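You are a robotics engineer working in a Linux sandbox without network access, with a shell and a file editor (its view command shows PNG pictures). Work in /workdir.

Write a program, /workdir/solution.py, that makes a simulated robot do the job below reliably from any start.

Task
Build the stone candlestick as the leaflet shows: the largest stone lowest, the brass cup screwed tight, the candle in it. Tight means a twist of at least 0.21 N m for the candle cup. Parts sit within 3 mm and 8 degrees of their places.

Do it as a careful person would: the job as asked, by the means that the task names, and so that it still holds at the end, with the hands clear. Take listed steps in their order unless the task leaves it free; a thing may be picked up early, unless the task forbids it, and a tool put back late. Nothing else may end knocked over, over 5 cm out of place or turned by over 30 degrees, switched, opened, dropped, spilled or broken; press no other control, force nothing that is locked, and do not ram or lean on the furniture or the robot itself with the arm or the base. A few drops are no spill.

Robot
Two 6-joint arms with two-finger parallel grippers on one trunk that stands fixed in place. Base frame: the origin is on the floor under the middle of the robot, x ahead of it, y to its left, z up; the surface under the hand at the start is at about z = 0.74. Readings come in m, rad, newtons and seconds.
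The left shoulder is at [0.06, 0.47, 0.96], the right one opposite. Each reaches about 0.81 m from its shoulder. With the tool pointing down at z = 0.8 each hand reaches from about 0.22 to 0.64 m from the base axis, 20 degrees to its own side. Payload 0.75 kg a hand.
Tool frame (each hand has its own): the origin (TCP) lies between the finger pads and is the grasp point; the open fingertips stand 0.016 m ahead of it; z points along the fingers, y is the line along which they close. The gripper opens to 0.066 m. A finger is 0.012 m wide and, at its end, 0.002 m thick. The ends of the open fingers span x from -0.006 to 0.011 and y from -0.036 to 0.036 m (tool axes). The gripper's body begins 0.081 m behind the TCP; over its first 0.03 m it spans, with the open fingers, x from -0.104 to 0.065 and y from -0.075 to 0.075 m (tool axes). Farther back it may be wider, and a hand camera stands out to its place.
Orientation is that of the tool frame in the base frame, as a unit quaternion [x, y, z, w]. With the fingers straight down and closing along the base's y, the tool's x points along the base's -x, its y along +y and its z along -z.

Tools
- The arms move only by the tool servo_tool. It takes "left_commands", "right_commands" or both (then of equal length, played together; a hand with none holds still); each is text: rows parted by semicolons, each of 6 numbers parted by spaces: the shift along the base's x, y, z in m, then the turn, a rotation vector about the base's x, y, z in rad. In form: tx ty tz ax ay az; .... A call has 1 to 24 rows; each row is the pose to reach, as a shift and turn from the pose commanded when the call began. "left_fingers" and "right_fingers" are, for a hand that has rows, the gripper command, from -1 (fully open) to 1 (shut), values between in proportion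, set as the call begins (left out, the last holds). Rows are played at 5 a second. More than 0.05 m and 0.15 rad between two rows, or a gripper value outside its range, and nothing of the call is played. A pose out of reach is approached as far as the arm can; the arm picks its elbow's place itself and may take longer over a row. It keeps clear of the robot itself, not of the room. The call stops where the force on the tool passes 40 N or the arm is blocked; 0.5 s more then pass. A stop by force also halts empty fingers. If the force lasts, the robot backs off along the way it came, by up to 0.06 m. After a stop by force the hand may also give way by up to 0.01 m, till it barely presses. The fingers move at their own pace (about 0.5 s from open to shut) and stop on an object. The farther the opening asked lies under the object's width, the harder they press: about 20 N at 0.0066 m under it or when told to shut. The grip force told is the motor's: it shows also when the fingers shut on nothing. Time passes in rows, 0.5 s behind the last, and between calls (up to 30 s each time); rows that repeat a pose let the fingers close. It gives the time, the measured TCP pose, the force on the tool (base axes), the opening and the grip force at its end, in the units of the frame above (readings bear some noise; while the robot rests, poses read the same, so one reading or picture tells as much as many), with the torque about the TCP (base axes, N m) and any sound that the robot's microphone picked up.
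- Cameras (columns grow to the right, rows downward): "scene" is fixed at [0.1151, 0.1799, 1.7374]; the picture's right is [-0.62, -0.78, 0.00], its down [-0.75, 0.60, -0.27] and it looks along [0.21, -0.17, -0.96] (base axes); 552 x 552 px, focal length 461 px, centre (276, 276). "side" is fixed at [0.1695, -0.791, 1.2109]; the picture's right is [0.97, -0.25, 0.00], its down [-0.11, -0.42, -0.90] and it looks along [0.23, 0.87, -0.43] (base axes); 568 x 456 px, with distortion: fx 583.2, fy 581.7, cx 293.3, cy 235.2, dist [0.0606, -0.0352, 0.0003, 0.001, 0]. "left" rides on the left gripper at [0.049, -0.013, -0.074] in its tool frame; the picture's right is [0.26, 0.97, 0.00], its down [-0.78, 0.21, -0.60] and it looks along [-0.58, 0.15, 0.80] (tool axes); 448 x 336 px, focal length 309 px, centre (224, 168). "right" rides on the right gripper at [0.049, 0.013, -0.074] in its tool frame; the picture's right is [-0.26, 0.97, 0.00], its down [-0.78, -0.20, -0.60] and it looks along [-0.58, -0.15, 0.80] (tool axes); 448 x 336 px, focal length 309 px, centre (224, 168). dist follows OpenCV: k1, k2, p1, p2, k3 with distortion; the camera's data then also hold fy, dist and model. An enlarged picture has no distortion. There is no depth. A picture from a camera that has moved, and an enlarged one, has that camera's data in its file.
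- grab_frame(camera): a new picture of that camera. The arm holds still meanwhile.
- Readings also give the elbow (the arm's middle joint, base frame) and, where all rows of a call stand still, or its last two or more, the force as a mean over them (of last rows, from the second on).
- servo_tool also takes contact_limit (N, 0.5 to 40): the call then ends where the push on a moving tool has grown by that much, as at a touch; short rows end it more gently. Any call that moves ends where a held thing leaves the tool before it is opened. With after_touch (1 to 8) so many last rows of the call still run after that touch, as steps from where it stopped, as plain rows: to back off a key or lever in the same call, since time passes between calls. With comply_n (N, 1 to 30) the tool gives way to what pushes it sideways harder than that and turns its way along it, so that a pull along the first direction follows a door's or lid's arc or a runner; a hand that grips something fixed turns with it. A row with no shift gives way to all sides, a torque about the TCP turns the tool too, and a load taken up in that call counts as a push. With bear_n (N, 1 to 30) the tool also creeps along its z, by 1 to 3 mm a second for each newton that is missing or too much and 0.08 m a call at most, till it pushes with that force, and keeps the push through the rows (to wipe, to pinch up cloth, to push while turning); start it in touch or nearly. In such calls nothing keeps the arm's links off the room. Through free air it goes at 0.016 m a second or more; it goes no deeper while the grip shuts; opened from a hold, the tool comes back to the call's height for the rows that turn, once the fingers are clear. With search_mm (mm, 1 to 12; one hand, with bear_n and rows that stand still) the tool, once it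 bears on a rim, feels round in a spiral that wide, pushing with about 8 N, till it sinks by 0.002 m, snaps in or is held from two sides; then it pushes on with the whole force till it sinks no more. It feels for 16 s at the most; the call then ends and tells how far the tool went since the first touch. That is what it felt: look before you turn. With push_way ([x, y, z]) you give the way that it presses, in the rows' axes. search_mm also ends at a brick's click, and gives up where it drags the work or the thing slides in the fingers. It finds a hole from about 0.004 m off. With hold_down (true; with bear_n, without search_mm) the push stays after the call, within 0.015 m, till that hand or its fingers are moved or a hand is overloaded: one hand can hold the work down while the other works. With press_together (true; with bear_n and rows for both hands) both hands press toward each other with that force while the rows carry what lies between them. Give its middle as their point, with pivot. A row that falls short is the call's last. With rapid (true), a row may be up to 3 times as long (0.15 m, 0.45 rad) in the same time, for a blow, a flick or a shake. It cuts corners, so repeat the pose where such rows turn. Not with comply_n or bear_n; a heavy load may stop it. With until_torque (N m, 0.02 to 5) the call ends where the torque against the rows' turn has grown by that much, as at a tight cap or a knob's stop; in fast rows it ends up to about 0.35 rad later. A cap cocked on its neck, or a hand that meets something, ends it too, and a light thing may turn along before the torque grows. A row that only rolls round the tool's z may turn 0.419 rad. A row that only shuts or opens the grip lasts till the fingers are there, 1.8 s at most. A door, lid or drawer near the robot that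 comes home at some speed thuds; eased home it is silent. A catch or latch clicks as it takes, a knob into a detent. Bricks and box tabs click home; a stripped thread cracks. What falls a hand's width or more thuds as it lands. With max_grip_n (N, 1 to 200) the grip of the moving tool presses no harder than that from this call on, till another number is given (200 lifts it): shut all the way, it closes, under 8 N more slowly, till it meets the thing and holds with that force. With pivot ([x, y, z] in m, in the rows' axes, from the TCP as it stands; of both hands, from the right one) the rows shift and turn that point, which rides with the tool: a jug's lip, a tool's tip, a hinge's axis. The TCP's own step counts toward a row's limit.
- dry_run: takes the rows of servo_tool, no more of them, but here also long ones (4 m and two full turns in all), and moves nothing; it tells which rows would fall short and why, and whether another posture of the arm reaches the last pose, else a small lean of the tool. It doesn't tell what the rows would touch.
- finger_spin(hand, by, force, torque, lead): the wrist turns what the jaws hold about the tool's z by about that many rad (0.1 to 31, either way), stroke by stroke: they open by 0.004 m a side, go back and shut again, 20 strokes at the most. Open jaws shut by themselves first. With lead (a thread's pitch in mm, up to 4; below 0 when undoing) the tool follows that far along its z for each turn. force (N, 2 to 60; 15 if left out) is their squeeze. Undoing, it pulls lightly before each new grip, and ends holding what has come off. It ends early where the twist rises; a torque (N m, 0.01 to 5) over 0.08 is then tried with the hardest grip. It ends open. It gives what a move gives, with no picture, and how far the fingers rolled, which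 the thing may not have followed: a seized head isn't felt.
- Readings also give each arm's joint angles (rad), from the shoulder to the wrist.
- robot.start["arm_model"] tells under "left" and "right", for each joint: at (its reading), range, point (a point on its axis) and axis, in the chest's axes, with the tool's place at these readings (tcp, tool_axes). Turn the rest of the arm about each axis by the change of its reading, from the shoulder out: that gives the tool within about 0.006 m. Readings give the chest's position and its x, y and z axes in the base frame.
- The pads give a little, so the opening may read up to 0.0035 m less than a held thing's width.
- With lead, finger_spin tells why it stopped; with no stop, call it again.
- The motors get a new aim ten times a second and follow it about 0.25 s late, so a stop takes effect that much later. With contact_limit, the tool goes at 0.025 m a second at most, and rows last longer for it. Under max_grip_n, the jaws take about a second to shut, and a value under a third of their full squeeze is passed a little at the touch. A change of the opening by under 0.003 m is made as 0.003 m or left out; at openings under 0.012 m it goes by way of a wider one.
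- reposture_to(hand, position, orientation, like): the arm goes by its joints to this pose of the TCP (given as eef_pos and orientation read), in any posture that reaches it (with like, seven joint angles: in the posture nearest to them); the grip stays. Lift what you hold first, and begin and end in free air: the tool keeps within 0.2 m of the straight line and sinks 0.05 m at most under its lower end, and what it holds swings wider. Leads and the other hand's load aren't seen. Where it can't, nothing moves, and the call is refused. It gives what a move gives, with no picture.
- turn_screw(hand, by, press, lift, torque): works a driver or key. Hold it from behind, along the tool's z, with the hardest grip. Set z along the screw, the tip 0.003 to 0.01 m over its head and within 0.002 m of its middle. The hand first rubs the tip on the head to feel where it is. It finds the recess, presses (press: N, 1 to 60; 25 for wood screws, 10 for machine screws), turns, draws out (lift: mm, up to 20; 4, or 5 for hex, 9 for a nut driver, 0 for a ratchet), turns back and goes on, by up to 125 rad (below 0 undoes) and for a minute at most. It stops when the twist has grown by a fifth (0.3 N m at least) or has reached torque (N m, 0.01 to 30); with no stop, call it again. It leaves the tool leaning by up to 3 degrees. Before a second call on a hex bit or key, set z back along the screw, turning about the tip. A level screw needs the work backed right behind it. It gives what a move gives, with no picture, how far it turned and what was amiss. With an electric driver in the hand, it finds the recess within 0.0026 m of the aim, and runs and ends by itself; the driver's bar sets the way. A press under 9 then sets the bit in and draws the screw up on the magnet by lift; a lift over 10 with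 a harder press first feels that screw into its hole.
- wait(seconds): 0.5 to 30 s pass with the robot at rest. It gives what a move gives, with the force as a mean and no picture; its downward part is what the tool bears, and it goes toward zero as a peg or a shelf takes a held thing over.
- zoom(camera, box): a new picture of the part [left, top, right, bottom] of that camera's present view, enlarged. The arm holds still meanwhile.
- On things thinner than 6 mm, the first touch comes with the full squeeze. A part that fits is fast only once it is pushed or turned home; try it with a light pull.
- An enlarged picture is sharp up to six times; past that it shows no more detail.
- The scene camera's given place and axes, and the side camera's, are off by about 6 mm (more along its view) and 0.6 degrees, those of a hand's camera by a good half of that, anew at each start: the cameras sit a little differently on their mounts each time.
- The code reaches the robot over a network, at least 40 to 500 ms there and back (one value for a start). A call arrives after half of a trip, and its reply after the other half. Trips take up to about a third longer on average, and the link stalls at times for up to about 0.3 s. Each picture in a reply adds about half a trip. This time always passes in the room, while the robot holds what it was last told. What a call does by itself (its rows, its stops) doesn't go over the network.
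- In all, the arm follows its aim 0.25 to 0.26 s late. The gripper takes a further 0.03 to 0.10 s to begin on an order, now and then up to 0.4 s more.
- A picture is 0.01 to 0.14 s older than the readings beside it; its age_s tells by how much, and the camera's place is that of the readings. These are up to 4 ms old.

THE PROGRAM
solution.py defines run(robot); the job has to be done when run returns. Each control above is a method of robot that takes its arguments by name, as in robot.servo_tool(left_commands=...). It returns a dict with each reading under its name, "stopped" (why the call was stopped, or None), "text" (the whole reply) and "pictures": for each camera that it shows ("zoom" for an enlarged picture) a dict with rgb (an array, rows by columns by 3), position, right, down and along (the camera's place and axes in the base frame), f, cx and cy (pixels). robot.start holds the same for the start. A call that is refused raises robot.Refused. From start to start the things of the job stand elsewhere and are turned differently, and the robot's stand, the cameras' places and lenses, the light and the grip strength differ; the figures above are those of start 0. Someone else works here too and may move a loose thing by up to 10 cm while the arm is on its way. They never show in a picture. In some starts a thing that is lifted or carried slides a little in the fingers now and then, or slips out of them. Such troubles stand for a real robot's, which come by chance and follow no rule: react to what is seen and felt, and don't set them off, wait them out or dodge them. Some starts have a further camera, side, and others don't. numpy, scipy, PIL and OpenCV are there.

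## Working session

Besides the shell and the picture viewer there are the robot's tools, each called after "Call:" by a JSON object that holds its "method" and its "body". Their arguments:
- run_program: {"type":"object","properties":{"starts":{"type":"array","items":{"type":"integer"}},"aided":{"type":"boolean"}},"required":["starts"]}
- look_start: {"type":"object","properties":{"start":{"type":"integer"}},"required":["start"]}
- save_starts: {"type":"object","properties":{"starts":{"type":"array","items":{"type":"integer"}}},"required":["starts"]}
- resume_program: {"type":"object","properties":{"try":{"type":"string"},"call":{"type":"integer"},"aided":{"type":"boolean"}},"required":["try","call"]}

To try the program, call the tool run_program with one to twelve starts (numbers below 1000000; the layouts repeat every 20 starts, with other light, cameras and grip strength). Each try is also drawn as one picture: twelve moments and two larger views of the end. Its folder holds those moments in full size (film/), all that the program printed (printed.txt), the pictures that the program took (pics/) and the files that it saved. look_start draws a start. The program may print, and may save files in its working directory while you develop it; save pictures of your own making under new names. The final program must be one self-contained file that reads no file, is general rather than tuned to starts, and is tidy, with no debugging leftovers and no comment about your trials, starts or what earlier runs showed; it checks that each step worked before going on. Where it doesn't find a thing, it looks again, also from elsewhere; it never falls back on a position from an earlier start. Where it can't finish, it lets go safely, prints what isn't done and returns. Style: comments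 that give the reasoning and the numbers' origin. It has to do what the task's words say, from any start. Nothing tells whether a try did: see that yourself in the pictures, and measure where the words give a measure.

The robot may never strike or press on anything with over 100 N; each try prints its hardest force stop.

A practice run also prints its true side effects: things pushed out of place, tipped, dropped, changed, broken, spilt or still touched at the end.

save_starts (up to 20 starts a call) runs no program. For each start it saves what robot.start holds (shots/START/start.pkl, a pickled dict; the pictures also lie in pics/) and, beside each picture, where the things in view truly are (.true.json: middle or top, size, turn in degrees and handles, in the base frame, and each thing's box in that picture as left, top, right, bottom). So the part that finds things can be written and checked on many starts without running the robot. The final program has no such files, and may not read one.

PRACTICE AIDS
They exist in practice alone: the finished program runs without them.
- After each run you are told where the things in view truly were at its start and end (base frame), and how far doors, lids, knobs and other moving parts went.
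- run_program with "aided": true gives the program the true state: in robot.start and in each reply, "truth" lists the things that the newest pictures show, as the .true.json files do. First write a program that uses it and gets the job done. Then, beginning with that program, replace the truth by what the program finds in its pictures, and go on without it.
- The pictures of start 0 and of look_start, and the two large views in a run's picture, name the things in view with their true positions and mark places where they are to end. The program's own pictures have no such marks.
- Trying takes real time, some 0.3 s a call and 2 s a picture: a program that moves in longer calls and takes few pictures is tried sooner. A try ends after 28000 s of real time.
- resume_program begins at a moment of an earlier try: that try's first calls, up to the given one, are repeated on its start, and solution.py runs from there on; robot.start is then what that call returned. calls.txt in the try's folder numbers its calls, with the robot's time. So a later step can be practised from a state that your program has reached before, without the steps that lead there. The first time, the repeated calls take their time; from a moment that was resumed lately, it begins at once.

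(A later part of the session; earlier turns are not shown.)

Call:
{"method": "run_program", "body": {"starts": [0,1,2,3,4,5,6,7,8,9], "aided": true}}

```text
start 0: the program ran to its end; ended at 106 s after 81 calls; force stops 0; side effects: none; picture: runs/007_start0/film.png
truly, at the start (base frame, m): slate plinth middle [0.498, -0.064, 0.816], turned -120.0 degrees; drilled stone middle [0.33, -0.087, 0.752], turned -84.0 degrees; drilled stone middle [0.465, 0.346, 0.759], turned -20.0 degrees; drilled stone middle [0.533, 0.113, 0.756], turned 60.0 degrees; drilled stone middle [0.334, 0.308, 0.757], turned 22.0 degrees; drilled stone middle [0.465, 0.223, 0.757], turned 12.0 degrees; wooden collar middle [0.352, -0.284, 0.761], turned 94.0 degrees; drip dish middle [0.437, -0.284, 0.76], turned 94.0 degrees; candle middle [0.447, -0.368, 0.798], turned 94.0 degrees; candle cup middle [0.374, -0.338, 0.765], turned 157.0 degrees; fittings board middle [0.4, -0.326, 0.752], turned -86.0 degrees; stone board middle [0.415, 0.226, 0.744], turned -92.0 degrees; leaflet middle [0.721, -0.006, 0.873], turned -86.0 degrees
truly, at the end (base frame, m): slate plinth middle [0.498, -0.064, 0.816], turned -120.0 degrees; drilled stone middle [0.33, -0.087, 0.752], turned -84.0 degrees; drilled stone middle [0.465, 0.346, 0.759], turned -20.0 degrees; drilled stone middle [0.533, 0.113, 0.756], turned 60.0 degrees; drilled stone middle [0.334, 0.308, 0.757], turned 22.0 degrees; drilled stone middle [0.465, 0.223, 0.757], turned 12.0 degrees; wooden collar middle [0.352, -0.284, 0.761], turned 94.0 degrees; drip dish middle [0.437, -0.284, 0.76], turned 94.0 degrees; candle middle [0.447, -0.368, 0.798], turned 94.0 degrees; candle cup middle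 [0.374, -0.338, 0.765], turned 157.0 degrees

start 1: the program ran to its end; ended at 114 s after 79 calls; force stops 0; side effects: none; picture: runs/007_start1/film.png
truly, at the start (base frame, m): slate plinth middle [0.55, 0.09, 0.816], turned -79.0 degrees; drilled stone middle [0.39, -0.004, 0.752], turned 131.0 degrees; drilled stone middle [0.5, 0.432, 0.759], turned 2.0 degrees; drilled stone middle [0.354, 0.101, 0.75], turned -111.0 degrees; drilled stone middle [0.43, 0.525, 0.749], turned 2.0 degrees; drilled stone middle [0.487, 0.351, 0.757], turned -136.0 degrees; wooden collar middle [0.412, -0.144, 0.761], turned 95.0 degrees; drip dish middle [0.497, -0.142, 0.76], turned 95.0 degrees; candle middle [0.51, -0.226, 0.798], turned 95.0 degrees; candle cup middle [0.421, -0.234, 0.765], turned 95.0 degrees; fittings board middle [0.461, -0.185, 0.752], turned -85.0 degrees; stone board middle [0.463, 0.34, 0.744], turned -81.0 degrees
truly, at the end (base frame, m): slate plinth middle [0.55, 0.09, 0.816], turned -79.0 degrees; drilled stone middle [0.39, -0.004, 0.752], turned 131.0 degrees; drilled stone middle [0.5, 0.432, 0.759], turned 2.0 degrees; drilled stone middle [0.354, 0.101, 0.75], turned -111.0 degrees; drilled stone middle [0.43, 0.525, 0.749], turned 2.0 degrees; drilled stone middle [0.487, 0.351, 0.757], turned -136.0 degrees; wooden collar middle [0.412, -0.144, 0.761], turned 95.0 degrees; drip dish middle [0.497, -0.142, 0.76], turned 95.0 degrees; candle middle [0.51, -0.226, 0.798], turned 95.0 degrees; candle cup middle [0.421, -0.234, 0.765], turned 95.0 degrees

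start 2: the program ran to its end; ended at 106 s after 81 calls; force stops 0; side effects: none; picture: runs/007_start2/film.png
truly, at the start (base frame, m): slate plinth middle [0.497, 0.041, 0.816], turned -98.0 degrees; drilled stone middle [0.523, 0.215, 0.76], turned 178.0 degrees; drilled stone middle [0.416, 0.4, 0.759], turned 6.0 degrees; drilled stone middle [0.299, 0.01, 0.75], turned -170.0 degrees; drilled stone middle [0.286, 0.347, 0.757], turned -69.0 degrees; drilled stone middle [0.36, 0.27, 0.757], turned 143.0 degrees; wooden collar middle [0.374, -0.17, 0.761], turned 86.0 degrees; drip dish middle [0.458, -0.18, 0.76], turned 86.0 degrees; candle middle [0.457, -0.265, 0.798], turned 86.0 degrees; candle cup middle [0.368, -0.259, 0.765], turned 86.0 degrees; fittings board middle [0.415, -0.218, 0.752], turned -94.0 degrees; stone board middle [0.386, 0.305, 0.744], turned -77.0 degrees
truly, at the end (base frame, m): slate plinth middle [0.497, 0.041, 0.816], turned -98.0 degrees; drilled stone middle [0.523, 0.215, 0.76], turned 178.0 degrees; drilled stone middle [0.416, 0.4, 0.759], turned 6.0 degrees; drilled stone middle [0.299, 0.01, 0.75], turned -170.0 degrees; drilled stone middle [0.286, 0.347, 0.757], turned -69.0 degrees; drilled stone middle [0.36, 0.27, 0.757], turned 143.0 degrees; wooden collar middle [0.374, -0.17, 0.761], turned 86.0 degrees; drip dish middle [0.458, -0.18, 0.76], turned 86.0 degrees; candle middle [0.457, -0.265, 0.798], turned 86.0 degrees; candle cup middle [0.368, -0.259, 0.765], turned 86.0 degrees

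start 3: the program ran to its end; ended at 82 s after 78 calls; force stops 0; side effects: none; picture: runs/007_start3/film.png
truly, at the start (base frame, m): slate plinth middle [0.476, -0.011, 0.816], turned 1.0 degrees; drilled stone middle [0.477, 0.128, 0.76], turned 108.0 degrees; drilled stone middle [0.363, 0.384, 0.757], turned 95.0 degrees; drilled stone middle [0.534, 0.228, 0.758], turned 14.0 degrees; drilled stone middle [0.333, 0.039, 0.749], turned 50.0 degrees; drilled stone middle [0.455, 0.259, 0.757], turned -16.0 degrees; wooden collar middle [0.38, -0.222, 0.761], turned 88.0 degrees; drip dish middle [0.465, -0.231, 0.76], turned 88.0 degrees; candle middle [0.466, -0.316, 0.798], turned 88.0 degrees; candle cup middle [0.37, -0.273, 0.765], turned -114.0 degrees; stone board middle [0.443, 0.249, 0.744], turned -88.0 degrees; fittings board middle [0.423, -0.269, 0.752], turned -92.0 degrees
truly, at the end (base frame, m): slate plinth middle [0.476, -0.011, 0.816], turned 1.0 degrees; drilled stone middle [0.477, 0.128, 0.76], turned 108.0 degrees; drilled stone middle [0.363, 0.384, 0.757], turned 95.0 degrees; drilled stone middle [0.534, 0.228, 0.758], turned 14.0 degrees; drilled stone middle [0.333, 0.039, 0.749], turned 50.0 degrees; drilled stone middle [0.455, 0.259, 0.757], turned -16.0 degrees; wooden collar middle [0.38, -0.222, 0.761], turned 88.0 degrees; drip dish middle [0.465, -0.231, 0.76], turned 88.0 degrees; candle middle [0.466, -0.316, 0.798], turned 88.0 degrees; candle cup middle [0.37, -0.273, 0.765], turned -114.0 degrees

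start 4: the program ran to its end; ended at 106 s after 78 calls; force stops 0; side effects: none; picture: runs/007_start4/film.png
truly, at the start (base frame, m): slate plinth middle [0.465, -0.063, 0.816], turned -89.0 degrees; drilled stone middle [0.455, 0.1, 0.76], turned 43.0 degrees; drilled stone middle [0.42, 0.309, 0.759], turned 12.0 degrees; drilled stone middle [0.339, -0.177, 0.75], turned 163.0 degrees; drilled stone middle [0.32, 0.122, 0.757], turned -95.0 degrees; drilled stone middle [0.394, 0.178, 0.757], turned -10.0 degrees; wooden collar middle [0.364, -0.278, 0.761], turned 94.0 degrees; drip dish middle [0.449, -0.278, 0.76], turned 94.0 degrees; candle middle [0.459, -0.362, 0.798], turned 94.0 degrees; candle cup middle [0.369, -0.368, 0.765], turned 94.0 degrees; stone board middle [0.399, 0.212, 0.744], turned -71.0 degrees; fittings board middle [0.411, -0.32, 0.752], turned -86.0 degrees; leaflet middle [0.742, -0.097, 0.873], turned -86.0 degrees
truly, at the end (base frame, m): slate plinth middle [0.465, -0.063, 0.816], turned -89.0 degrees; drilled stone middle [0.455, 0.1, 0.76], turned 43.0 degrees; drilled stone middle [0.42, 0.309, 0.759], turned 12.0 degrees; drilled stone middle [0.339, -0.177, 0.75], turned 163.0 degrees; drilled stone middle [0.32, 0.122, 0.757], turned -95.0 degrees; drilled stone middle [0.394, 0.178, 0.757], turned -10.0 degrees; wooden collar middle [0.364, -0.278, 0.761], turned 94.0 degrees; drip dish middle [0.449, -0.278, 0.76], turned 94.0 degrees; candle middle [0.459, -0.362, 0.798], turned 94.0 degrees; candle cup middle [0.369, -0.368, 0.765], turned 94.0 degrees

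start 5: the program ran to its end; ended at 126 s after 82 calls; force stops 0; side effects: none; picture: runs/007_start5/film.png
truly, at the start (base frame, m): slate plinth middle [0.456, -0.006, 0.816], turned -53.0 degrees; drilled stone middle [0.489, 0.214, 0.752], turned -103.0 degrees; drilled stone middle [0.317, 0.441, 0.759], turned 57.0 degrees; drilled stone middle [0.337, 0.22, 0.758], turned 161.0 degrees; drilled stone middle [0.284, 0.001, 0.749], turned 102.0 degrees; drilled stone middle [0.384, 0.289, 0.757], turned -121.0 degrees; wooden collar middle [0.323, -0.167, 0.761], turned 84.0 degrees; drip dish middle [0.407, -0.181, 0.76], turned 84.0 degrees; candle middle [0.404, -0.266, 0.798], turned 84.0 degrees; candle cup middle [0.36, -0.237, 0.765], turned -25.0 degrees; fittings board middle [0.363, -0.217, 0.752], turned -96.0 degrees; stone board middle [0.345, 0.325, 0.744], turned -99.0 degrees; leaflet middle [0.719, 0.085, 0.873], turned -84.0 degrees
truly, at the end (base frame, m): slate plinth middle [0.456, -0.006, 0.816], turned -53.0 degrees; drilled stone middle [0.489, 0.214, 0.752], turned -103.0 degrees; drilled stone middle [0.317, 0.441, 0.759], turned 57.0 degrees; drilled stone middle [0.337, 0.22, 0.758], turned 161.0 degrees; drilled stone middle [0.284, 0.001, 0.749], turned 102.0 degrees; drilled stone middle [0.384, 0.289, 0.757], turned -121.0 degrees; wooden collar middle [0.323, -0.167, 0.761], turned 84.0 degrees; drip dish middle [0.407, -0.181, 0.76], turned 84.0 degrees; candle middle [0.404, -0.266, 0.798], turned 84.0 degrees; candle cup middle [0.36, -0.237, 0.765], turned -25.0 degrees; stone board middle [0.345, 0.325, 0.744], turned -99.0 degrees

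start 6: the program ran to its end; ended at 114 s after 76 calls; force stops 0; side effects: none; picture: runs/007_start6/film.png
truly, at the start (base frame, m): slate plinth middle [0.526, -0.085, 0.816], turned -151.0 degrees; drilled stone middle [0.536, 0.078, 0.752], turned -144.0 degrees; drilled stone middle [0.424, 0.312, 0.759], turned -1.0 degrees; drilled stone middle [0.362, -0.07, 0.75], turned 42.0 degrees; drilled stone middle [0.278, 0.212, 0.757], turned 103.0 degrees; drilled stone middle [0.432, 0.226, 0.757], turned 20.0 degrees; wooden collar middle [0.374, -0.286, 0.761], turned 88.0 degrees; drip dish middle [0.459, -0.294, 0.76], turned 88.0 degrees; candle middle [0.461, -0.379, 0.798], turned 88.0 degrees; candle cup middle [0.359, -0.352, 0.765], turned -121.0 degrees; stone board middle [0.382, 0.221, 0.744], turned -84.0 degrees; fittings board middle [0.417, -0.332, 0.752], turned -92.0 degrees
truly, at the end (base frame, m): slate plinth middle [0.526, -0.085, 0.816], turned -151.0 degrees; drilled stone middle [0.536, 0.078, 0.752], turned -144.0 degrees; drilled stone middle [0.424, 0.312, 0.759], turned -1.0 degrees; drilled stone middle [0.362, -0.07, 0.75], turned 42.0 degrees; drilled stone middle [0.278, 0.212, 0.757], turned 103.0 degrees; drilled stone middle [0.432, 0.226, 0.757], turned 20.0 degrees; wooden collar middle [0.374, -0.286, 0.761], turned 88.0 degrees; drip dish middle [0.459, -0.294, 0.76], turned 88.0 degrees; candle middle [0.461, -0.379, 0.798], turned 88.0 degrees; candle cup middle [0.359, -0.352, 0.765], turned -121.0 degrees; fittings board middle [0.417, -0.332, 0.752], turned -92.0 degrees

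start 7: the program ran to its end; ended at 110 s after 79 calls; force stops 0; side effects: none; picture: runs/007_start7/film.png
truly, at the start (base frame, m): slate plinth middle [0.571, 0.064, 0.816], turned -156.0 degrees; drilled stone middle [0.51, 0.229, 0.758], turned -179.0 degrees; drilled stone middle [0.493, 0.51, 0.755], turned -9.0 degrees; drilled stone middle [0.346, 0.117, 0.75], turned -127.0 degrees; drilled stone middle [0.397, 0.349, 0.757], turned 82.0 degrees; drilled stone middle [0.467, 0.393, 0.757], turned -5.0 degrees; wooden collar middle [0.411, -0.121, 0.761], turned 87.0 degrees; drip dish middle [0.496, -0.13, 0.76], turned 87.0 degrees; candle middle [0.497, -0.215, 0.798], turned 87.0 degrees; candle cup middle [0.435, -0.174, 0.765], turned -93.0 degrees; stone board middle [0.46, 0.365, 0.744], turned -90.0 degrees; fittings board middle [0.454, -0.168, 0.752], turned -93.0 degrees
truly, at the end (base frame, m): slate plinth middle [0.571, 0.064, 0.816], turned -156.0 degrees; drilled stone middle [0.51, 0.229, 0.758], turned -179.0 degrees; drilled stone middle [0.493, 0.51, 0.755], turned -9.0 degrees; drilled stone middle [0.346, 0.117, 0.75], turned -127.0 degrees; drilled stone middle [0.397, 0.349, 0.757], turned 82.0 degrees; drilled stone middle [0.467, 0.393, 0.757], turned -5.0 degrees; wooden collar middle [0.411, -0.121, 0.761], turned 87.0 degrees; drip dish middle [0.496, -0.13, 0.76], turned 87.0 degrees; candle middle [0.497, -0.215, 0.798], turned 87.0 degrees; candle cup middle [0.435, -0.174, 0.765], turned -93.0 degrees; stone board middle [0.46, 0.365, 0.744], turned -90.0 degrees

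start 8: the program ran to its end; ended at 113 s after 81 calls; force stops 0; side effects: none; picture: runs/007_start8/film.png
truly, at the start (base frame, m): slate plinth middle [0.464, -0.079, 0.816], turned 35.0 degrees; drilled stone middle [0.316, 0.087, 0.758], turned -168.0 degrees; drilled stone middle [0.398, 0.351, 0.759], turned 179.0 degrees; drilled stone middle [0.509, 0.13, 0.758], turned 144.0 degrees; drilled stone middle [0.305, 0.353, 0.757], turned -78.0 degrees; drilled stone middle [0.407, 0.194, 0.757], turned 6.0 degrees; wooden collar middle [0.365, -0.277, 0.761], turned 91.0 degrees; drip dish middle [0.45, -0.281, 0.76], turned 91.0 degrees; candle middle [0.457, -0.366, 0.798], turned 91.0 degrees; candle cup middle [0.355, -0.355, 0.765], turned -131.0 degrees; fittings board middle [0.411, -0.321, 0.752], turned -89.0 degrees; stone board middle [0.392, 0.23, 0.744], turned -86.0 degrees
truly, at the end (base frame, m): slate plinth middle [0.464, -0.079, 0.816], turned 35.0 degrees; drilled stone middle [0.316, 0.087, 0.758], turned -168.0 degrees; drilled stone middle [0.398, 0.351, 0.759], turned 179.0 degrees; drilled stone middle [0.509, 0.13, 0.758], turned 144.0 degrees; drilled stone middle [0.305, 0.353, 0.757], turned -78.0 degrees; drilled stone middle [0.407, 0.194, 0.757], turned 6.0 degrees; wooden collar middle [0.365, -0.277, 0.761], turned 91.0 degrees; drip dish middle [0.45, -0.281, 0.76], turned 91.0 degrees; candle middle [0.457, -0.366, 0.798], turned 91.0 degrees; candle cup middle [0.355, -0.355, 0.765], turned -131.0 degrees

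start 9: the program ran to its end; ended at 108 s after 81 calls; force stops 0; side effects: none; picture: runs/007_start9/film.png
truly, at the start (base frame, m): slate plinth middle [0.498, 0.006, 0.816], turned 33.0 degrees; drilled stone middle [0.321, 0.068, 0.752], turned 133.0 degrees; drilled stone middle [0.468, 0.409, 0.759], turned -16.0 degrees; drilled stone middle [0.297, -0.049, 0.75], turned -116.0 degrees; drilled stone middle [0.432, 0.176, 0.752], turned -70.0 degrees; drilled stone middle [0.419, 0.332, 0.757], turned -120.0 degrees; wooden collar middle [0.373, -0.165, 0.761], turned 92.0 degrees; drip dish middle [0.459, -0.167, 0.76], turned 92.0 degrees; candle middle [0.467, -0.251, 0.798], turned 92.0 degrees; candle cup middle [0.377, -0.255, 0.765], turned 92.0 degrees; fittings board middle [0.42, -0.208, 0.752], turned -88.0 degrees; stone board middle [0.404, 0.333, 0.744], turned -99.0 degrees
truly, at the end (base frame, m): slate plinth middle [0.498, 0.006, 0.816], turned 33.0 degrees; drilled stone middle [0.321, 0.068, 0.752], turned 133.0 degrees; drilled stone middle [0.468, 0.409, 0.759], turned -16.0 degrees; drilled stone middle [0.297, -0.049, 0.75], turned -116.0 degrees; drilled stone middle [0.432, 0.176, 0.752], turned -70.0 degrees; drilled stone middle [0.419, 0.332, 0.757], turned -120.0 degrees; wooden collar middle [0.373, -0.165, 0.761], turned 92.0 degrees; drip dish middle [0.459, -0.167, 0.76], turned 92.0 degrees; candle middle [0.467, -0.251, 0.798], turned 92.0 degrees; candle cup middle [0.377, -0.255, 0.765], turned 92.0 degrees; stone board middle [0.404, 0.333, 0.744], turned -99.0 degrees
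```

```bash
cd /workdir && ls -la . dev runs | head -100 && cat dev/lib0.py
```

```text
.:
total 40
drwxr-xr-x  7 agent agent 4096 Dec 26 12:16 .
drwxr-xr-x 22 root  root  4096 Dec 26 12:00 ..
drwxr-xr-x  3 agent agent 4096 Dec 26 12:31 dev
-rw-r--r--  1 agent agent  617 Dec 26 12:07 look.py
drwxr-xr-x  2 agent agent 4096 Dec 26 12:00 pics
drwxr-xr-x 21 agent agent 4096 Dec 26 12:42 runs
drwxr-xr-x 22 agent agent 4096 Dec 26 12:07 shots
-rw-r--r--  1 agent agent 3188 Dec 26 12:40 solution.py
drwxr-xr-x  3 agent agent 4096 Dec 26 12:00 start0

dev:
total 44
drwxr-xr-x 3 agent agent 4096 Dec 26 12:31 .
drwxr-xr-x 7 agent agent 4096 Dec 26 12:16 ..
drwxr-xr-x 2 agent agent 4096 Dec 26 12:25 __pycache__
-rw-r--r-- 1 agent agent 3128 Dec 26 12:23 fit0.py
-rw-r--r-- 1 agent agent 3944 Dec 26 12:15 lib0.py
-rw-r--r-- 1 agent agent  844 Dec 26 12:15 mont.py
-rw-r--r-- 1 agent agent  595 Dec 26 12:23 t1.py
-rw-r--r-- 1 agent agent  861 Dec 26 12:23 t2.py
-rw-r--r-- 1 agent agent 1013 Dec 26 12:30 t3.py
-rw-r--r-- 1 agent agent 2055 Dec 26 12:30 t4.py
-rw-r--r-- 1 agent agent  652 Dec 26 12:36 t5.py

runs:
total 84
drwxr-xr-x 21 agent agent 4096 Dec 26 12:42 .
drwxr-xr-x  7 agent agent 4096 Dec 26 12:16 ..
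drwxr-xr-x  4 agent agent 4096 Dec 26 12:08 002_start10
drwxr-xr-x  4 agent agent 4096 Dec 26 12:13 003_start10
drwxr-xr-x  4 agent agent 4096 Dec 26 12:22 004_start10
drwxr-xr-x  4 agent agent 4096 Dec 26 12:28 005_start13
drwxr-xr-x  4 agent agent 4096 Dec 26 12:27 005_start14
drwxr-xr-x  4 agent agent 4096 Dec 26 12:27 005_start15
drwxr-xr-x  4 agent agent 4096 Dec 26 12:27 005_start6
drwxr-xr-x  4 agent agent 4096 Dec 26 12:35 006_start10
drwxr-xr-x  4 agent agent 4096 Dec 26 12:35 006_start11
drwxr-xr-x  4 agent agent 4096 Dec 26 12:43 007_start0
drwxr-xr-x  4 agent agent 4096 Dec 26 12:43 007_start1
drwxr-xr-x  4 agent agent 4096 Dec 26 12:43 007_start2
drwxr-xr-x  4 agent agent 4096 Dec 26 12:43 007_start3
drwxr-xr-x  4 agent agent 4096 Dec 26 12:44 007_start4
drwxr-xr-x  4 agent agent 4096 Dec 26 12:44 007_start5
drwxr-xr-x  4 agent agent 4096 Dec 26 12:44 007_start6
drwxr-xr-x  4 agent agent 4096 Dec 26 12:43 007_start7
drwxr-xr-x  4 agent agent 4096 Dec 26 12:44 007_start8
drwxr-xr-x  4 agent agent 4096 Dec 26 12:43 007_start9
import numpy as np, pickle, time
from scipy.spatial.transform import Rotation as Rot
def rv(v): return Rot.from_rotvec(v).as_matrix()
def log(R): return Rot.from_matrix(R).as_rotvec()
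DOWN=np.diag([-1.,1,-1])
def down(yaw,pitch=0.): return rv([0,0,yaw])@rv([0,-pitch,0])@DOWN
J=[0,1,3,4,5,6]
class Kin:
    def __init__(s,m,chest=np.array([0,0,0.96])):
        s.at=np.array(m['at'])[J]; s.pt=np.array(m['point'])[J]+chest; s.ax=np.array(m['axis'])[J]; s.ax/=np.linalg.norm(s.ax,axis=1)[:,None]
        s.rng=np.array(m['range'])[J]; s.p=np.array(m['tcp'])+chest; s.R=Rot.from_matrix(np.array(m['tool_axes']).T).as_matrix()
    def fk(s,q,jac=False):
        R=np.eye(3); t=np.zeros(3); A=[];P=[]
        for i in range(6):
            A.append(R@s.ax[i]); P.append(R@s.pt[i]+t)
            r=rv(s.ax[i]*(q[i]-s.at[i])); t=t+R@(s.pt[i]-r@s.pt[i]); R=R@r
        p=R@s.p+t; R=R@s.R
        if jac:
            A=np.array(A);P=np.array(P)
            return p,R,np.vstack([np.cross(A,p-P).T,A.T])
        return p,R
    def ik(s,p,R,q):
        q=np.array(q,float)
        for _ in range(50):
            p0,R0,Jm=s.fk(q,True); e=np.r_[p-p0,log(R@R0.T)]
            if np.abs(e).max()<1e-6: break
            d=np.linalg.solve(Jm.T@Jm+1e-5*np.eye(6),Jm.T@e); q+=d*min(1,0.4/np.abs(d).max())
        return q,np.abs(e).max()
class Hand:
    def __init__(s,robot,side,LOG):
        s.robot=robot; s.side=side; s.LOG=LOG; s.kin=Kin(robot.start['arm_model'][side]); s.read(robot.start); s.cp=s.p.copy(); s.cR=s.R.copy()
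    def read(s,r):
        k=s.side+'_'; s.r=r
        s.p=np.array(r[k+'eef_pos']); s.R=Rot.from_quat(r[k+'orientation']).as_matrix(); s.q=np.array(r[k+'joint angles'])[J]
        s.F=np.array(r[k+'contact_force']); s.T=np.array(r[k+'ft_torque']); s.gap=r[k+'finger_gap']
    def move(s,dp,dr=(0,0,0),fingers=None,n=None,hold=0,**kw):
        dp=np.array(dp,float);dr=np.array(dr,float)
        n=n or int(max(1,np.ceil(np.linalg.norm(dp)/0.035),np.ceil(np.linalg.norm(dr)/0.14)))
        if n+hold>24:
            s.move(dp/2,dr/2,fingers,**kw); return s.move(dp/2,dr/2,fingers,hold=hold,**kw)
        rows=[np.r_[dp,dr]*(i+1)/n for i in range(n)]; rows+=[rows[-1]]*hold
        a={s.side+'_commands':';'.join(' '.join(f'{x:.5f}' for x in r) for r in rows)}
        if fingers is not None: a[s.side+'_fingers']=fingers
        r=s.robot.servo_tool(**a,**kw); s.read(r); s.cp=s.cp+dp; s.cR=rv(dr)@s.cR
        s.LOG.append(dict(kind='move',side=s.side,cp=s.cp.copy(),cR=s.cR.copy(),p=s.p,R=s.R,q=s.q,F=s.F,T=s.T,gap=s.gap,stopped=r['stopped'],text=r['text']))
        if r['stopped']: print('STOPPED',r['stopped'])
        return r
    def cmd(s,p,R,**kw): return s.move(np.array(p)-s.cp,log(R@s.cR.T),**kw)
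    def goto(s,p,R,it=2,**kw):
        for i in range(it): r=s.move(np.array(p)-s.p,log(R@s.R.T),**kw)
        return r
    def shot(s,tag,zoom=None,at=None):
        if zoom:
            u,v=at or (224,168); w,h=224/zoom,168/zoom
            u=np.clip(u,w,448-w);v=np.clip(v,h,336-h)
            r=s.robot.zoom(camera=s.side,box=[float(u-w),float(v-h),float(u+w),float(v+h)]); pic=r['pictures']['zoom']
        else:
            r=s.robot.grab_frame(camera=s.side); pic=r['pictures'][s.side]
        s.LOG.append(dict(kind='pic',tag=tag,side=s.side,pic=pic,p=s.p,R=s.R,q=s.q,F=s.F,T=s.T,gap=s.gap,truth=r.get('truth'),cp=s.cp.copy(),cR=s.cR.copy()))
        return pic
def things(t):
    t=t['things'] if isinstance(t,dict) and 'things' in t else t
    return t
def camR(pic): return np.array([pic['right'],pic['down'],pic['along']]).T
def proj(pic,P):
    c=(np.asarray(P,float)-pic['position'])@camR(pic)
    return np.stack([pic['cx']+pic['f']*c[...,0]/c[...,2],pic['cy']+pic['f']*c[...,1]/c[...,2]],-1)
def ray(pic,uv):
    uv=np.asarray(uv,float); d=np.stack([(uv[...,0]-pic['cx'])/pic['f'],(uv[...,1]-pic['cy'])/pic['f'],np.ones(uv.shape[:-1])],-1)@camR(pic).T
    return d/np.linalg.norm(d,axis=-1,keepdims=True)
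```

```bash
cd /workdir && cat solution.py && cat dev/fit0.py && cat dev/mont.py
```

```text
import sys; sys.path.insert(0,'/workdir/dev')
from fit0 import *
def pose(H,target,dist,R):
    s=1 if H.side=='left' else -1
    al=np.array([-0.578,0.151*s,0.802]); c=np.array([0.049,-0.013*s,-0.074])
    return np.array(target)-R@(c+al*dist)
def ok(H,p,R,zmin):
    q,err=H.kin.ik(p,R,H.kin.at)
    q[5]=(q[5]+np.pi)%(2*np.pi)-np.pi
    return not(err>1e-4 or q[2]<0.45 or q[2]>2.7 or p[2]<zmin or p[0]<0.25 or abs(q[5])>2.7 or abs(q[3])>1 or not 0.5<q[4]<2.05)
def go(H,p,R):
    y0=np.arctan2(-H.R[1,0],-H.R[0,0]); y1=np.arctan2(-R[1,0],-R[0,0])
    az=-0.6 if H.side=='left' else 0.6
    w=lambda y:(y-az+np.pi)%(2*np.pi)-np.pi
    if abs(w(y1)-w(y0))>2.5: H.goto((H.p+p)/2,down(az+(w(y0)+w(y1))/2),it=1)
    H.goto(p,R,it=1)
def run(robot):
    LOG=[]; L=Hand(robot,'left',LOG); Rr=Hand(robot,'right',LOG)
    LOG.append(dict(kind='start',start={k:v for k,v in robot.start.items() if k!='pictures'}))
    def park(H):
        s=1 if H is L else -1
        H.goto([0.3,0.4*s,1.03],down(0),it=1); H.goto([0.24,0.62*s,1.03],down(0.7*s),it=1)
    park(L);park(Rr)
    def rec(tag,r,k): LOG.append(dict(kind='pic',tag=tag,side='scene',pic=r['pictures'][k],truth=r.get('truth')))
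    r=robot.grab_frame(camera='scene'); rec('scene',r,'scene'); sc=r['pictures']['scene']; truth=r['truth']
    for y0,y1 in((-0.5,-0.14),(-0.22,0.1),(0.02,0.34),(0.26,0.62)):
        uv=proj(sc,[[x,y,0.76] for x in(0.22,0.62) for y in(y0,y1)]); lo=np.clip(uv.min(0),0,552);hi=np.clip(uv.max(0),0,552)
        h=(hi-lo).max()/2; c=np.clip((lo+hi)/2,h,552-h)
        rec('tile',robot.zoom(camera='scene',box=[float(v) for v in (*(c-h),*(c+h))]),'zoom')
    if 'side' in robot.start['pictures']: rec('side',robot.grab_frame(camera='side'),'side')
    T={t['name']:t for t in truth}
    pl=np.array(T['slate plinth']['centre']); pl[2]=0.79
    rng=np.random.default_rng(int(pl[0]*1000))
    for H in (L,Rr):
        s=1 if H is L else -1
        H.goto([0.3,0.35*s,1.0],down(-0.3*s),it=1)
        for f in(0.5,-0.2,-1):
            H.move([0,0,0],fingers=f,hold=3); H.shot('finger')
        sh=np.array([0.06,0.47*s]); az=np.arctan2(*(pl[:2]-sh)[::-1]); c=[]
        for y in(-1.2,-0.6,0,0.6,1.2):
            for k in range(300):
                R=rv([*rng.normal(0,0.2,2),0])@down(az+y+rng.normal(0,0.2),0.05)
                p=pose(H,pl+[*rng.normal(0,0.01,2),0],rng.uniform(0.25,0.38),R)
                if ok(H,p,R,0.94): c.append((p,R)); break
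        for p,R in c: go(H,p,R); H.shot('plinth')
        for t in truth:
            if t['name'] in('leaflet','stone board','fittings board','slate plinth','towel') or 'cloth' in t['name']: continue
            cc=np.array(t['centre'])
            if (cc[1]>-0.03)!=(H is L): continue
            az=np.arctan2(*(cc[:2]-sh)[::-1])
            for n in range(2 if 'stone' in t['name'] else 1):
              for k in range(300):
                R=down(az+rng.uniform(-2,2),rng.uniform(-0.5,0.5)); d=rng.uniform(0.22,0.3); p=pose(H,cc,d,R)
                if ok(H,p,R,0.93):
                    go(H,p,R); H.shot('part %s %.3f'%(t['name'],t['size'][0]),2.0); break
        go(H,[0.3,0.35*s,1.0],down(-0.3*s)); park(H)
    pickle.dump(LOG,open('log.pkl','wb'))
from lib0 import *
import cv2
from scipy.optimize import least_squares
def unit(v): return v/np.linalg.norm(v,axis=-1,keepdims=True)
def sample(img,uv):
    uv=(uv-0.5).astype(np.float32); sh=uv.shape[:-1]
    uv=uv.reshape(sh[0],-1,2)
    return cv2.remap(img,uv[...,0],uv[...,1],cv2.INTER_LINEAR,borderMode=cv2.BORDER_REPLICATE).reshape(sh+img.shape[2:])
def plinth(eye,half=0.065,H=0.026,rho=0.002,rr=0.004,top=0.152):
    X=[];N=[];G=[]
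    h=np.array([half-rho,half-rho,H/2-rho]); c=np.array([0,0,H/2]); e=eye-c
    for a in range(3):
        b,d=[i for i in range(3) if i!=a]
        for sb in(-1,1):
            for sd in(-1,1):
                if (sb*e[b]>h[b]+rho)==(sd*e[d]>h[d]+rho): continue
                t=np.linspace(-0.93,0.93,24 if a<2 else 4); P=np.zeros((len(t),3)); P[:,a]=t*h[a];P[:,b]=sb*h[b];P[:,d]=sd*h[d]
                n=unit(np.cross(np.eye(3)[a],P-e)); n*=np.sign((n*P).sum(1))[:,None]
                X.append(P+c+rho*n);N.append(n);G+=[0 if (a<2 and sd>0) else (1 if a<2 else 2)]*len(t)
    z=np.linspace(H+0.004,top-0.004,30); P=np.c_[0*z,0*z,z]; n=unit(np.cross([0,0,1],P-eye))
    for s in(-1,1): X.append(P+s*rr*n);N.append(s*n);G+=[3]*len(z)
    return np.vstack(X),np.vstack(N),np.array(G)
def pr(pic,C,Rc,X):
    c=(X-C)@Rc; return np.stack([pic['cx']+pic['f']*c[...,0]/c[...,2],pic['cy']+pic['f']*c[...,1]/c[...,2]],-1)
def edges(img,uv,n,reach,pol):
    s=np.arange(-reach-1,reach+1.01,0.5); t=np.c_[-n[:,1],n[:,0]]
    prof=sum(sample(img,uv[:,None]+n[:,None]*s[None,:,None]+t[:,None]*k) for k in(-1,0,1))/3
    g=prof[:,2:]-prof[:,:-2]; s=s[1:-1]
    sc=np.where(pol[:,None]!=0,g.mean(2)*pol[:,None],np.linalg.norm(g,axis=2)/1.7)
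    w=sc*np.exp(-0.5*(s/reach)**2); k=np.clip(w.argmax(1),1,len(s)-2); i=np.arange(len(k))
    a,b,c=sc[i,k-1],sc[i,k],sc[i,k+1]
    off=np.clip(0.5*(a-c)/np.minimum(a-2*b+c,-1e-6),-1,1)
    return s[k]+0.5*off,b
def fitcam(pic,Rm,pm,geo={},C=None,Rc=None):
    img=cv2.GaussianBlur(pic['rgb'].astype(np.float32),(0,0),0.7)
    first=C is None
    if first: C=Rm.T@(pic['position']-pm); Rc=Rm.T@camR(pic)
    def cur():
        X,N,G=plinth(C,**geo); uv=pr(pic,C,Rc,X); n=unit(pr(pic,C,Rc,X+1e-4*N)-uv); return X,G,uv,n
    if first:
        X,G,uv,n=cur(); g=cv2.GaussianBlur(np.log(img.mean(2)+10),(0,0),2.5); gr=np.dstack([cv2.Sobel(g,cv2.CV_32F,1,0),cv2.Sobel(g,cv2.CV_32F,0,1)])
        sh=np.stack(np.meshgrid(np.arange(-36,37,2.),np.arange(-36,37,2.)),-1).reshape(-1,2)
        m=G<3; sc=np.clip((sample(gr,uv[m][None]+sh[:,None])*n[m]).sum(2),-0.5,0.8).mean(1); d=sh[sc.argmax()]
        Rc=Rc@rv([d[1]/pic['f'],-d[0]/pic['f'],0])
    for reach in((8,6,4,3,2,2) if first else (2,2)):
        X,G,uv,n=cur(); off,st=edges(img,uv,n,reach,np.where(G<3,1,0)); tg=uv+n*off[:,None]
        ok=(st>4)&(uv>3).all(1)&(uv<[445,333]).all(1); w=np.where(G==3,0.5,1)[ok]
        f=lambda x:((pr(pic,C+x[:3],rv(x[3:])@Rc,X[ok])-tg[ok])*n[ok]).sum(1)*w
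        x=least_squares(f,np.zeros(6),loss='cauchy',f_scale=reach/6,x_scale=[.001]*3+[.005]*3).x
        res=f(x)/w; C=C+x[:3]; Rc=rv(x[3:])@Rc
    return C,Rc,dict(X=X[ok],G=G[ok],tg=tg[ok],n=n[ok],res=res)
import sys,pickle,numpy as np,cv2
def mont(ims,cols,out,scale=1.0):
    ims=[cv2.resize(i,None,fx=scale,fy=scale,interpolation=cv2.INTER_AREA if scale<1 else cv2.INTER_CUBIC) if scale!=1 else i for i in ims]
    ims=[np.dstack([i]*3) if i.ndim==2 else i for i in ims]
    h=max(i.shape[0] for i in ims);w=max(i.shape[1] for i in ims)
    W=np.zeros((h*((len(ims)+cols-1)//cols),w*cols,3),np.uint8)
    for k,i in enumerate(ims): W[(k//cols)*h:(k//cols)*h+i.shape[0],(k%cols)*w:(k%cols)*w+i.shape[1]]=i
    cv2.imwrite(out,W[...,::-1])
if __name__=='__main__':
    L=[e for e in pickle.load(open(sys.argv[1],'rb')) if e['kind']=='pic']
    idx=eval(sys.argv[2]) if len(sys.argv)>2 else range(len(L))
    mont([L[i]['pic']['rgb'] for i in idx],int(sys.argv[3]) if len(sys.argv)>3 else 4,'/tmp/a.png',float(sys.argv[4]) if len(sys.argv)>4 else 1)
```

View /workdir/start0/pics/000_scene.png

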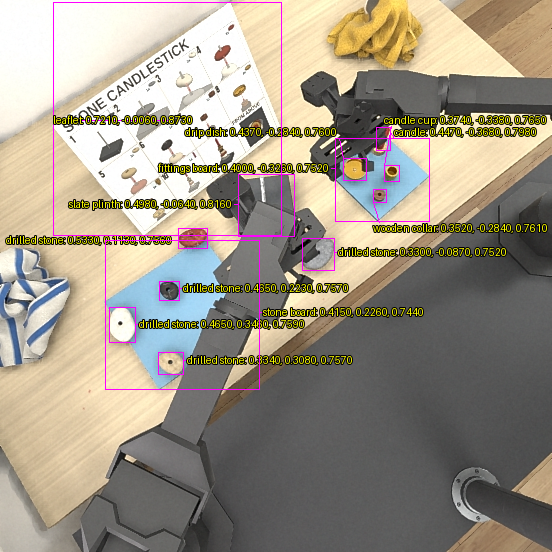

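```bash
cd /workdir && cat dev/t3.py dev/t4.py && cat > dev/v1.py <<'E'
import sys; sys.path.insert(0,'/workdir/dev')
from mont import *
L=[e for e in pickle.load(open(sys.argv[1],'rb')) if e['kind']=='pic']
for i,e in enumerate(L): print(i,e['tag'],e['side'],e['pic']['rgb'].shape)
E
python3 dev/v1.py runs/007_start0/log.pkl; python3 dev/mont.py runs/007_start0/log.pkl "range(0,6)" 3 0.9
```

```text
from fit0 import *
import json,glob
np.set_printoptions(precision=2,suppress=True,linewidth=220)
out={}
for s,run in((10,'004'),(13,'005'),(14,'005'),(15,'005'),(6,'005')):
    A=pickle.load(open(f'runs/{run}_start{s}/log.pkl','rb'))
    t=[t for t in json.load(open(f'shots/{s}/pics/000_scene.true.json'))['things']+json.load(open(f'shots/{s}/pics/000_side.true.json'))['things'] if t['name']=='slate plinth'][0]
    L=[e for e in A if e['kind']=='pic' and e['tag']=='plinth']
    Rm=rv([0,0,np.radians(t['yaw'])]); pm=np.array([*t['centre'][:2],0.74]); o=[]
    for e in L:
        C,Rc,d=fitcam(e['pic'],Rm,pm,dict(H=0.026,rho=0.003)); m=np.median(abs(d['res'])); fr=np.mean(abs(d['res'])<0.5)
        pic=e['pic']
        if fr>0.7: o.append(dict(side=e['side'],q=e['q'],p=e['p'],R=e['R'],F=e['F'],T=e['T'],C=Rm@C+pm,Rc=Rm@Rc,C0=pic['position'],Rc0=camR(pic),pm=pm))
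    print(s,len(L),len(o)); out[s]=(pickle.load(open(f'shots/{s}/start.pkl','rb'))['arm_model'],o)
pickle.dump(out,open('/tmp/cal.pkl','wb'))
from fit0 import *
np.set_printoptions(precision=2,suppress=True,linewidth=220)
D=pickle.load(open('/tmp/cal.pkl','rb'))
def torques(kin,q,R):
    p,_,Jm=kin.fk(q,True); A=Jm[3:].T
    Rr=np.eye(3); t=np.zeros(3); P=[]
    for i in range(6):
        P.append(Rr@kin.pt[i]+t); r=rv(kin.ax[i]*(q[i]-kin.at[i])); t=t+Rr@(kin.pt[i]-r@kin.pt[i]); Rr=Rr@r
    ms=[(0.8,0.7*P[2]+0.3*P[1],1),(0.74,0.5*(P[2]+P[4]),2),(0.95,p+R@[-0.015,0,-0.115],5)]
    return np.array([sum(A[j]@np.cross(c-P[j],[0,0,-9.81*m]) for m,c,l in ms if l>=j) for j in range(6)]),Jm
for s,(am,o) in D.items():
  for side in('left','right'):
    kin=Kin(am[side]); E=[e for e in o if e['side']==side]
    for mode in (0,1,2):
        rows=[];b=[]
        for e in E:
            tau,Jm=torques(kin,e['q'],e['R']); 
            X=e['pm']+[0,0,0.04]
            dR=e['Rc']@e['Rc0'].T; w=log(dR); 
            # twist about the plinth
            X0=e['C0']+dR.T@(X-e['C']); v=X-X0
            def tw(Jv,Jw,p): return np.vstack([Jv+np.cross(Jw.T,X0-p).T,Jw])
            Jq=tw(Jm[:3],Jm[3:],e['p'])
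            Jc=tw(np.c_[e['R'],0*e['R']],np.c_[0*e['R'],e['R']],e['C0'])
            Jb=tw(np.c_[np.eye(3),np.zeros((3,3))],np.c_[np.zeros((3,3)),np.eye(3)],e['pm'])
            cols=[Jq*0.03,Jc*np.r_[[0.003]*3,[0.006]*3],Jb*np.r_[[0.004]*3,0.003,0.003,0.01]]
            if mode>=1: cols.append(Jq*tau*np.array([0,0.005,0.01,0.03,0.03,0.03]))
            if mode>=2: cols.append(Jq*np.tanh(tau/0.03)*np.array([0,0.01,0.01,0.01,0.01,0.01]))
            W=1/np.r_[[0.0004]*3,[0.0015]*3]
            rows.append(np.hstack(cols)*W[:,None]); b.append(np.r_[v,w]*W)
        M=np.vstack(rows); b=np.concatenate(b); x=np.linalg.solve(M.T@M+np.eye(M.shape[1]),M.T@b); r=((b-M@x).reshape(-1,6)/W)
        print(s,side[0],mode,'rms',r[:,:3].std(0)*1000,np.degrees(r[:,3:].std(0)),end=' ')
        if mode==1: print('off',np.degrees(x[:6]*0.03),'cam',x[6:9]*3,np.degrees(x[9:12]*0.006),'base',x[12:15]*4,np.degrees(x[15:18]*[.003,.003,.01]),'c',x[19:24]*np.array([5,10,30,30,30]),end='')
        print()
0 scene scene (552, 552, 3)
1 tile scene (552, 552, 3)
2 tile scene (552, 552, 3)
3 tile scene (552, 552, 3)
4 tile scene (552, 552, 3)
5 side scene (456, 568, 3)
6 finger left (336, 448, 3)
7 finger left (336, 448, 3)
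8 finger left (336, 448, 3)
9 plinth left (336, 448, 3)
10 plinth left (336, 448, 3)
11 plinth left (336, 448, 3)
12 plinth left (336, 448, 3)
13 plinth left (336, 448, 3)
14 part drilled stone 0.075 left (336, 448, 3)
15 part drilled stone 0.075 left (336, 448, 3)
16 part drilled stone 0.066 left (336, 448, 3)
17 part drilled stone 0.066 left (336, 448, 3)
18 part drilled stone 0.056 left (336, 448, 3)
19 part drilled stone 0.056 left (336, 448, 3)
20 part drilled stone 0.046 left (336, 448, 3)
21 part drilled stone 0.046 left (336, 448, 3)
22 finger right (336, 448, 3)
23 finger right (336, 448, 3)
24 finger right (336, 448, 3)
25 plinth right (336, 448, 3)
26 plinth right (336, 448, 3)
27 plinth right (336, 448, 3)
28 plinth right (336, 448, 3)
29 plinth right (336, 448, 3)
30 part drilled stone 0.086 right (336, 448, 3)
31 part drilled stone 0.086 right (336, 448, 3)
32 part wooden collar 0.028 right (336, 448, 3)
33 part drip dish 0.054 right (336, 448, 3)
34 part candle 0.021 right (336, 448, 3)
35 part candle cup 0.029 right (336, 448, 3)
```

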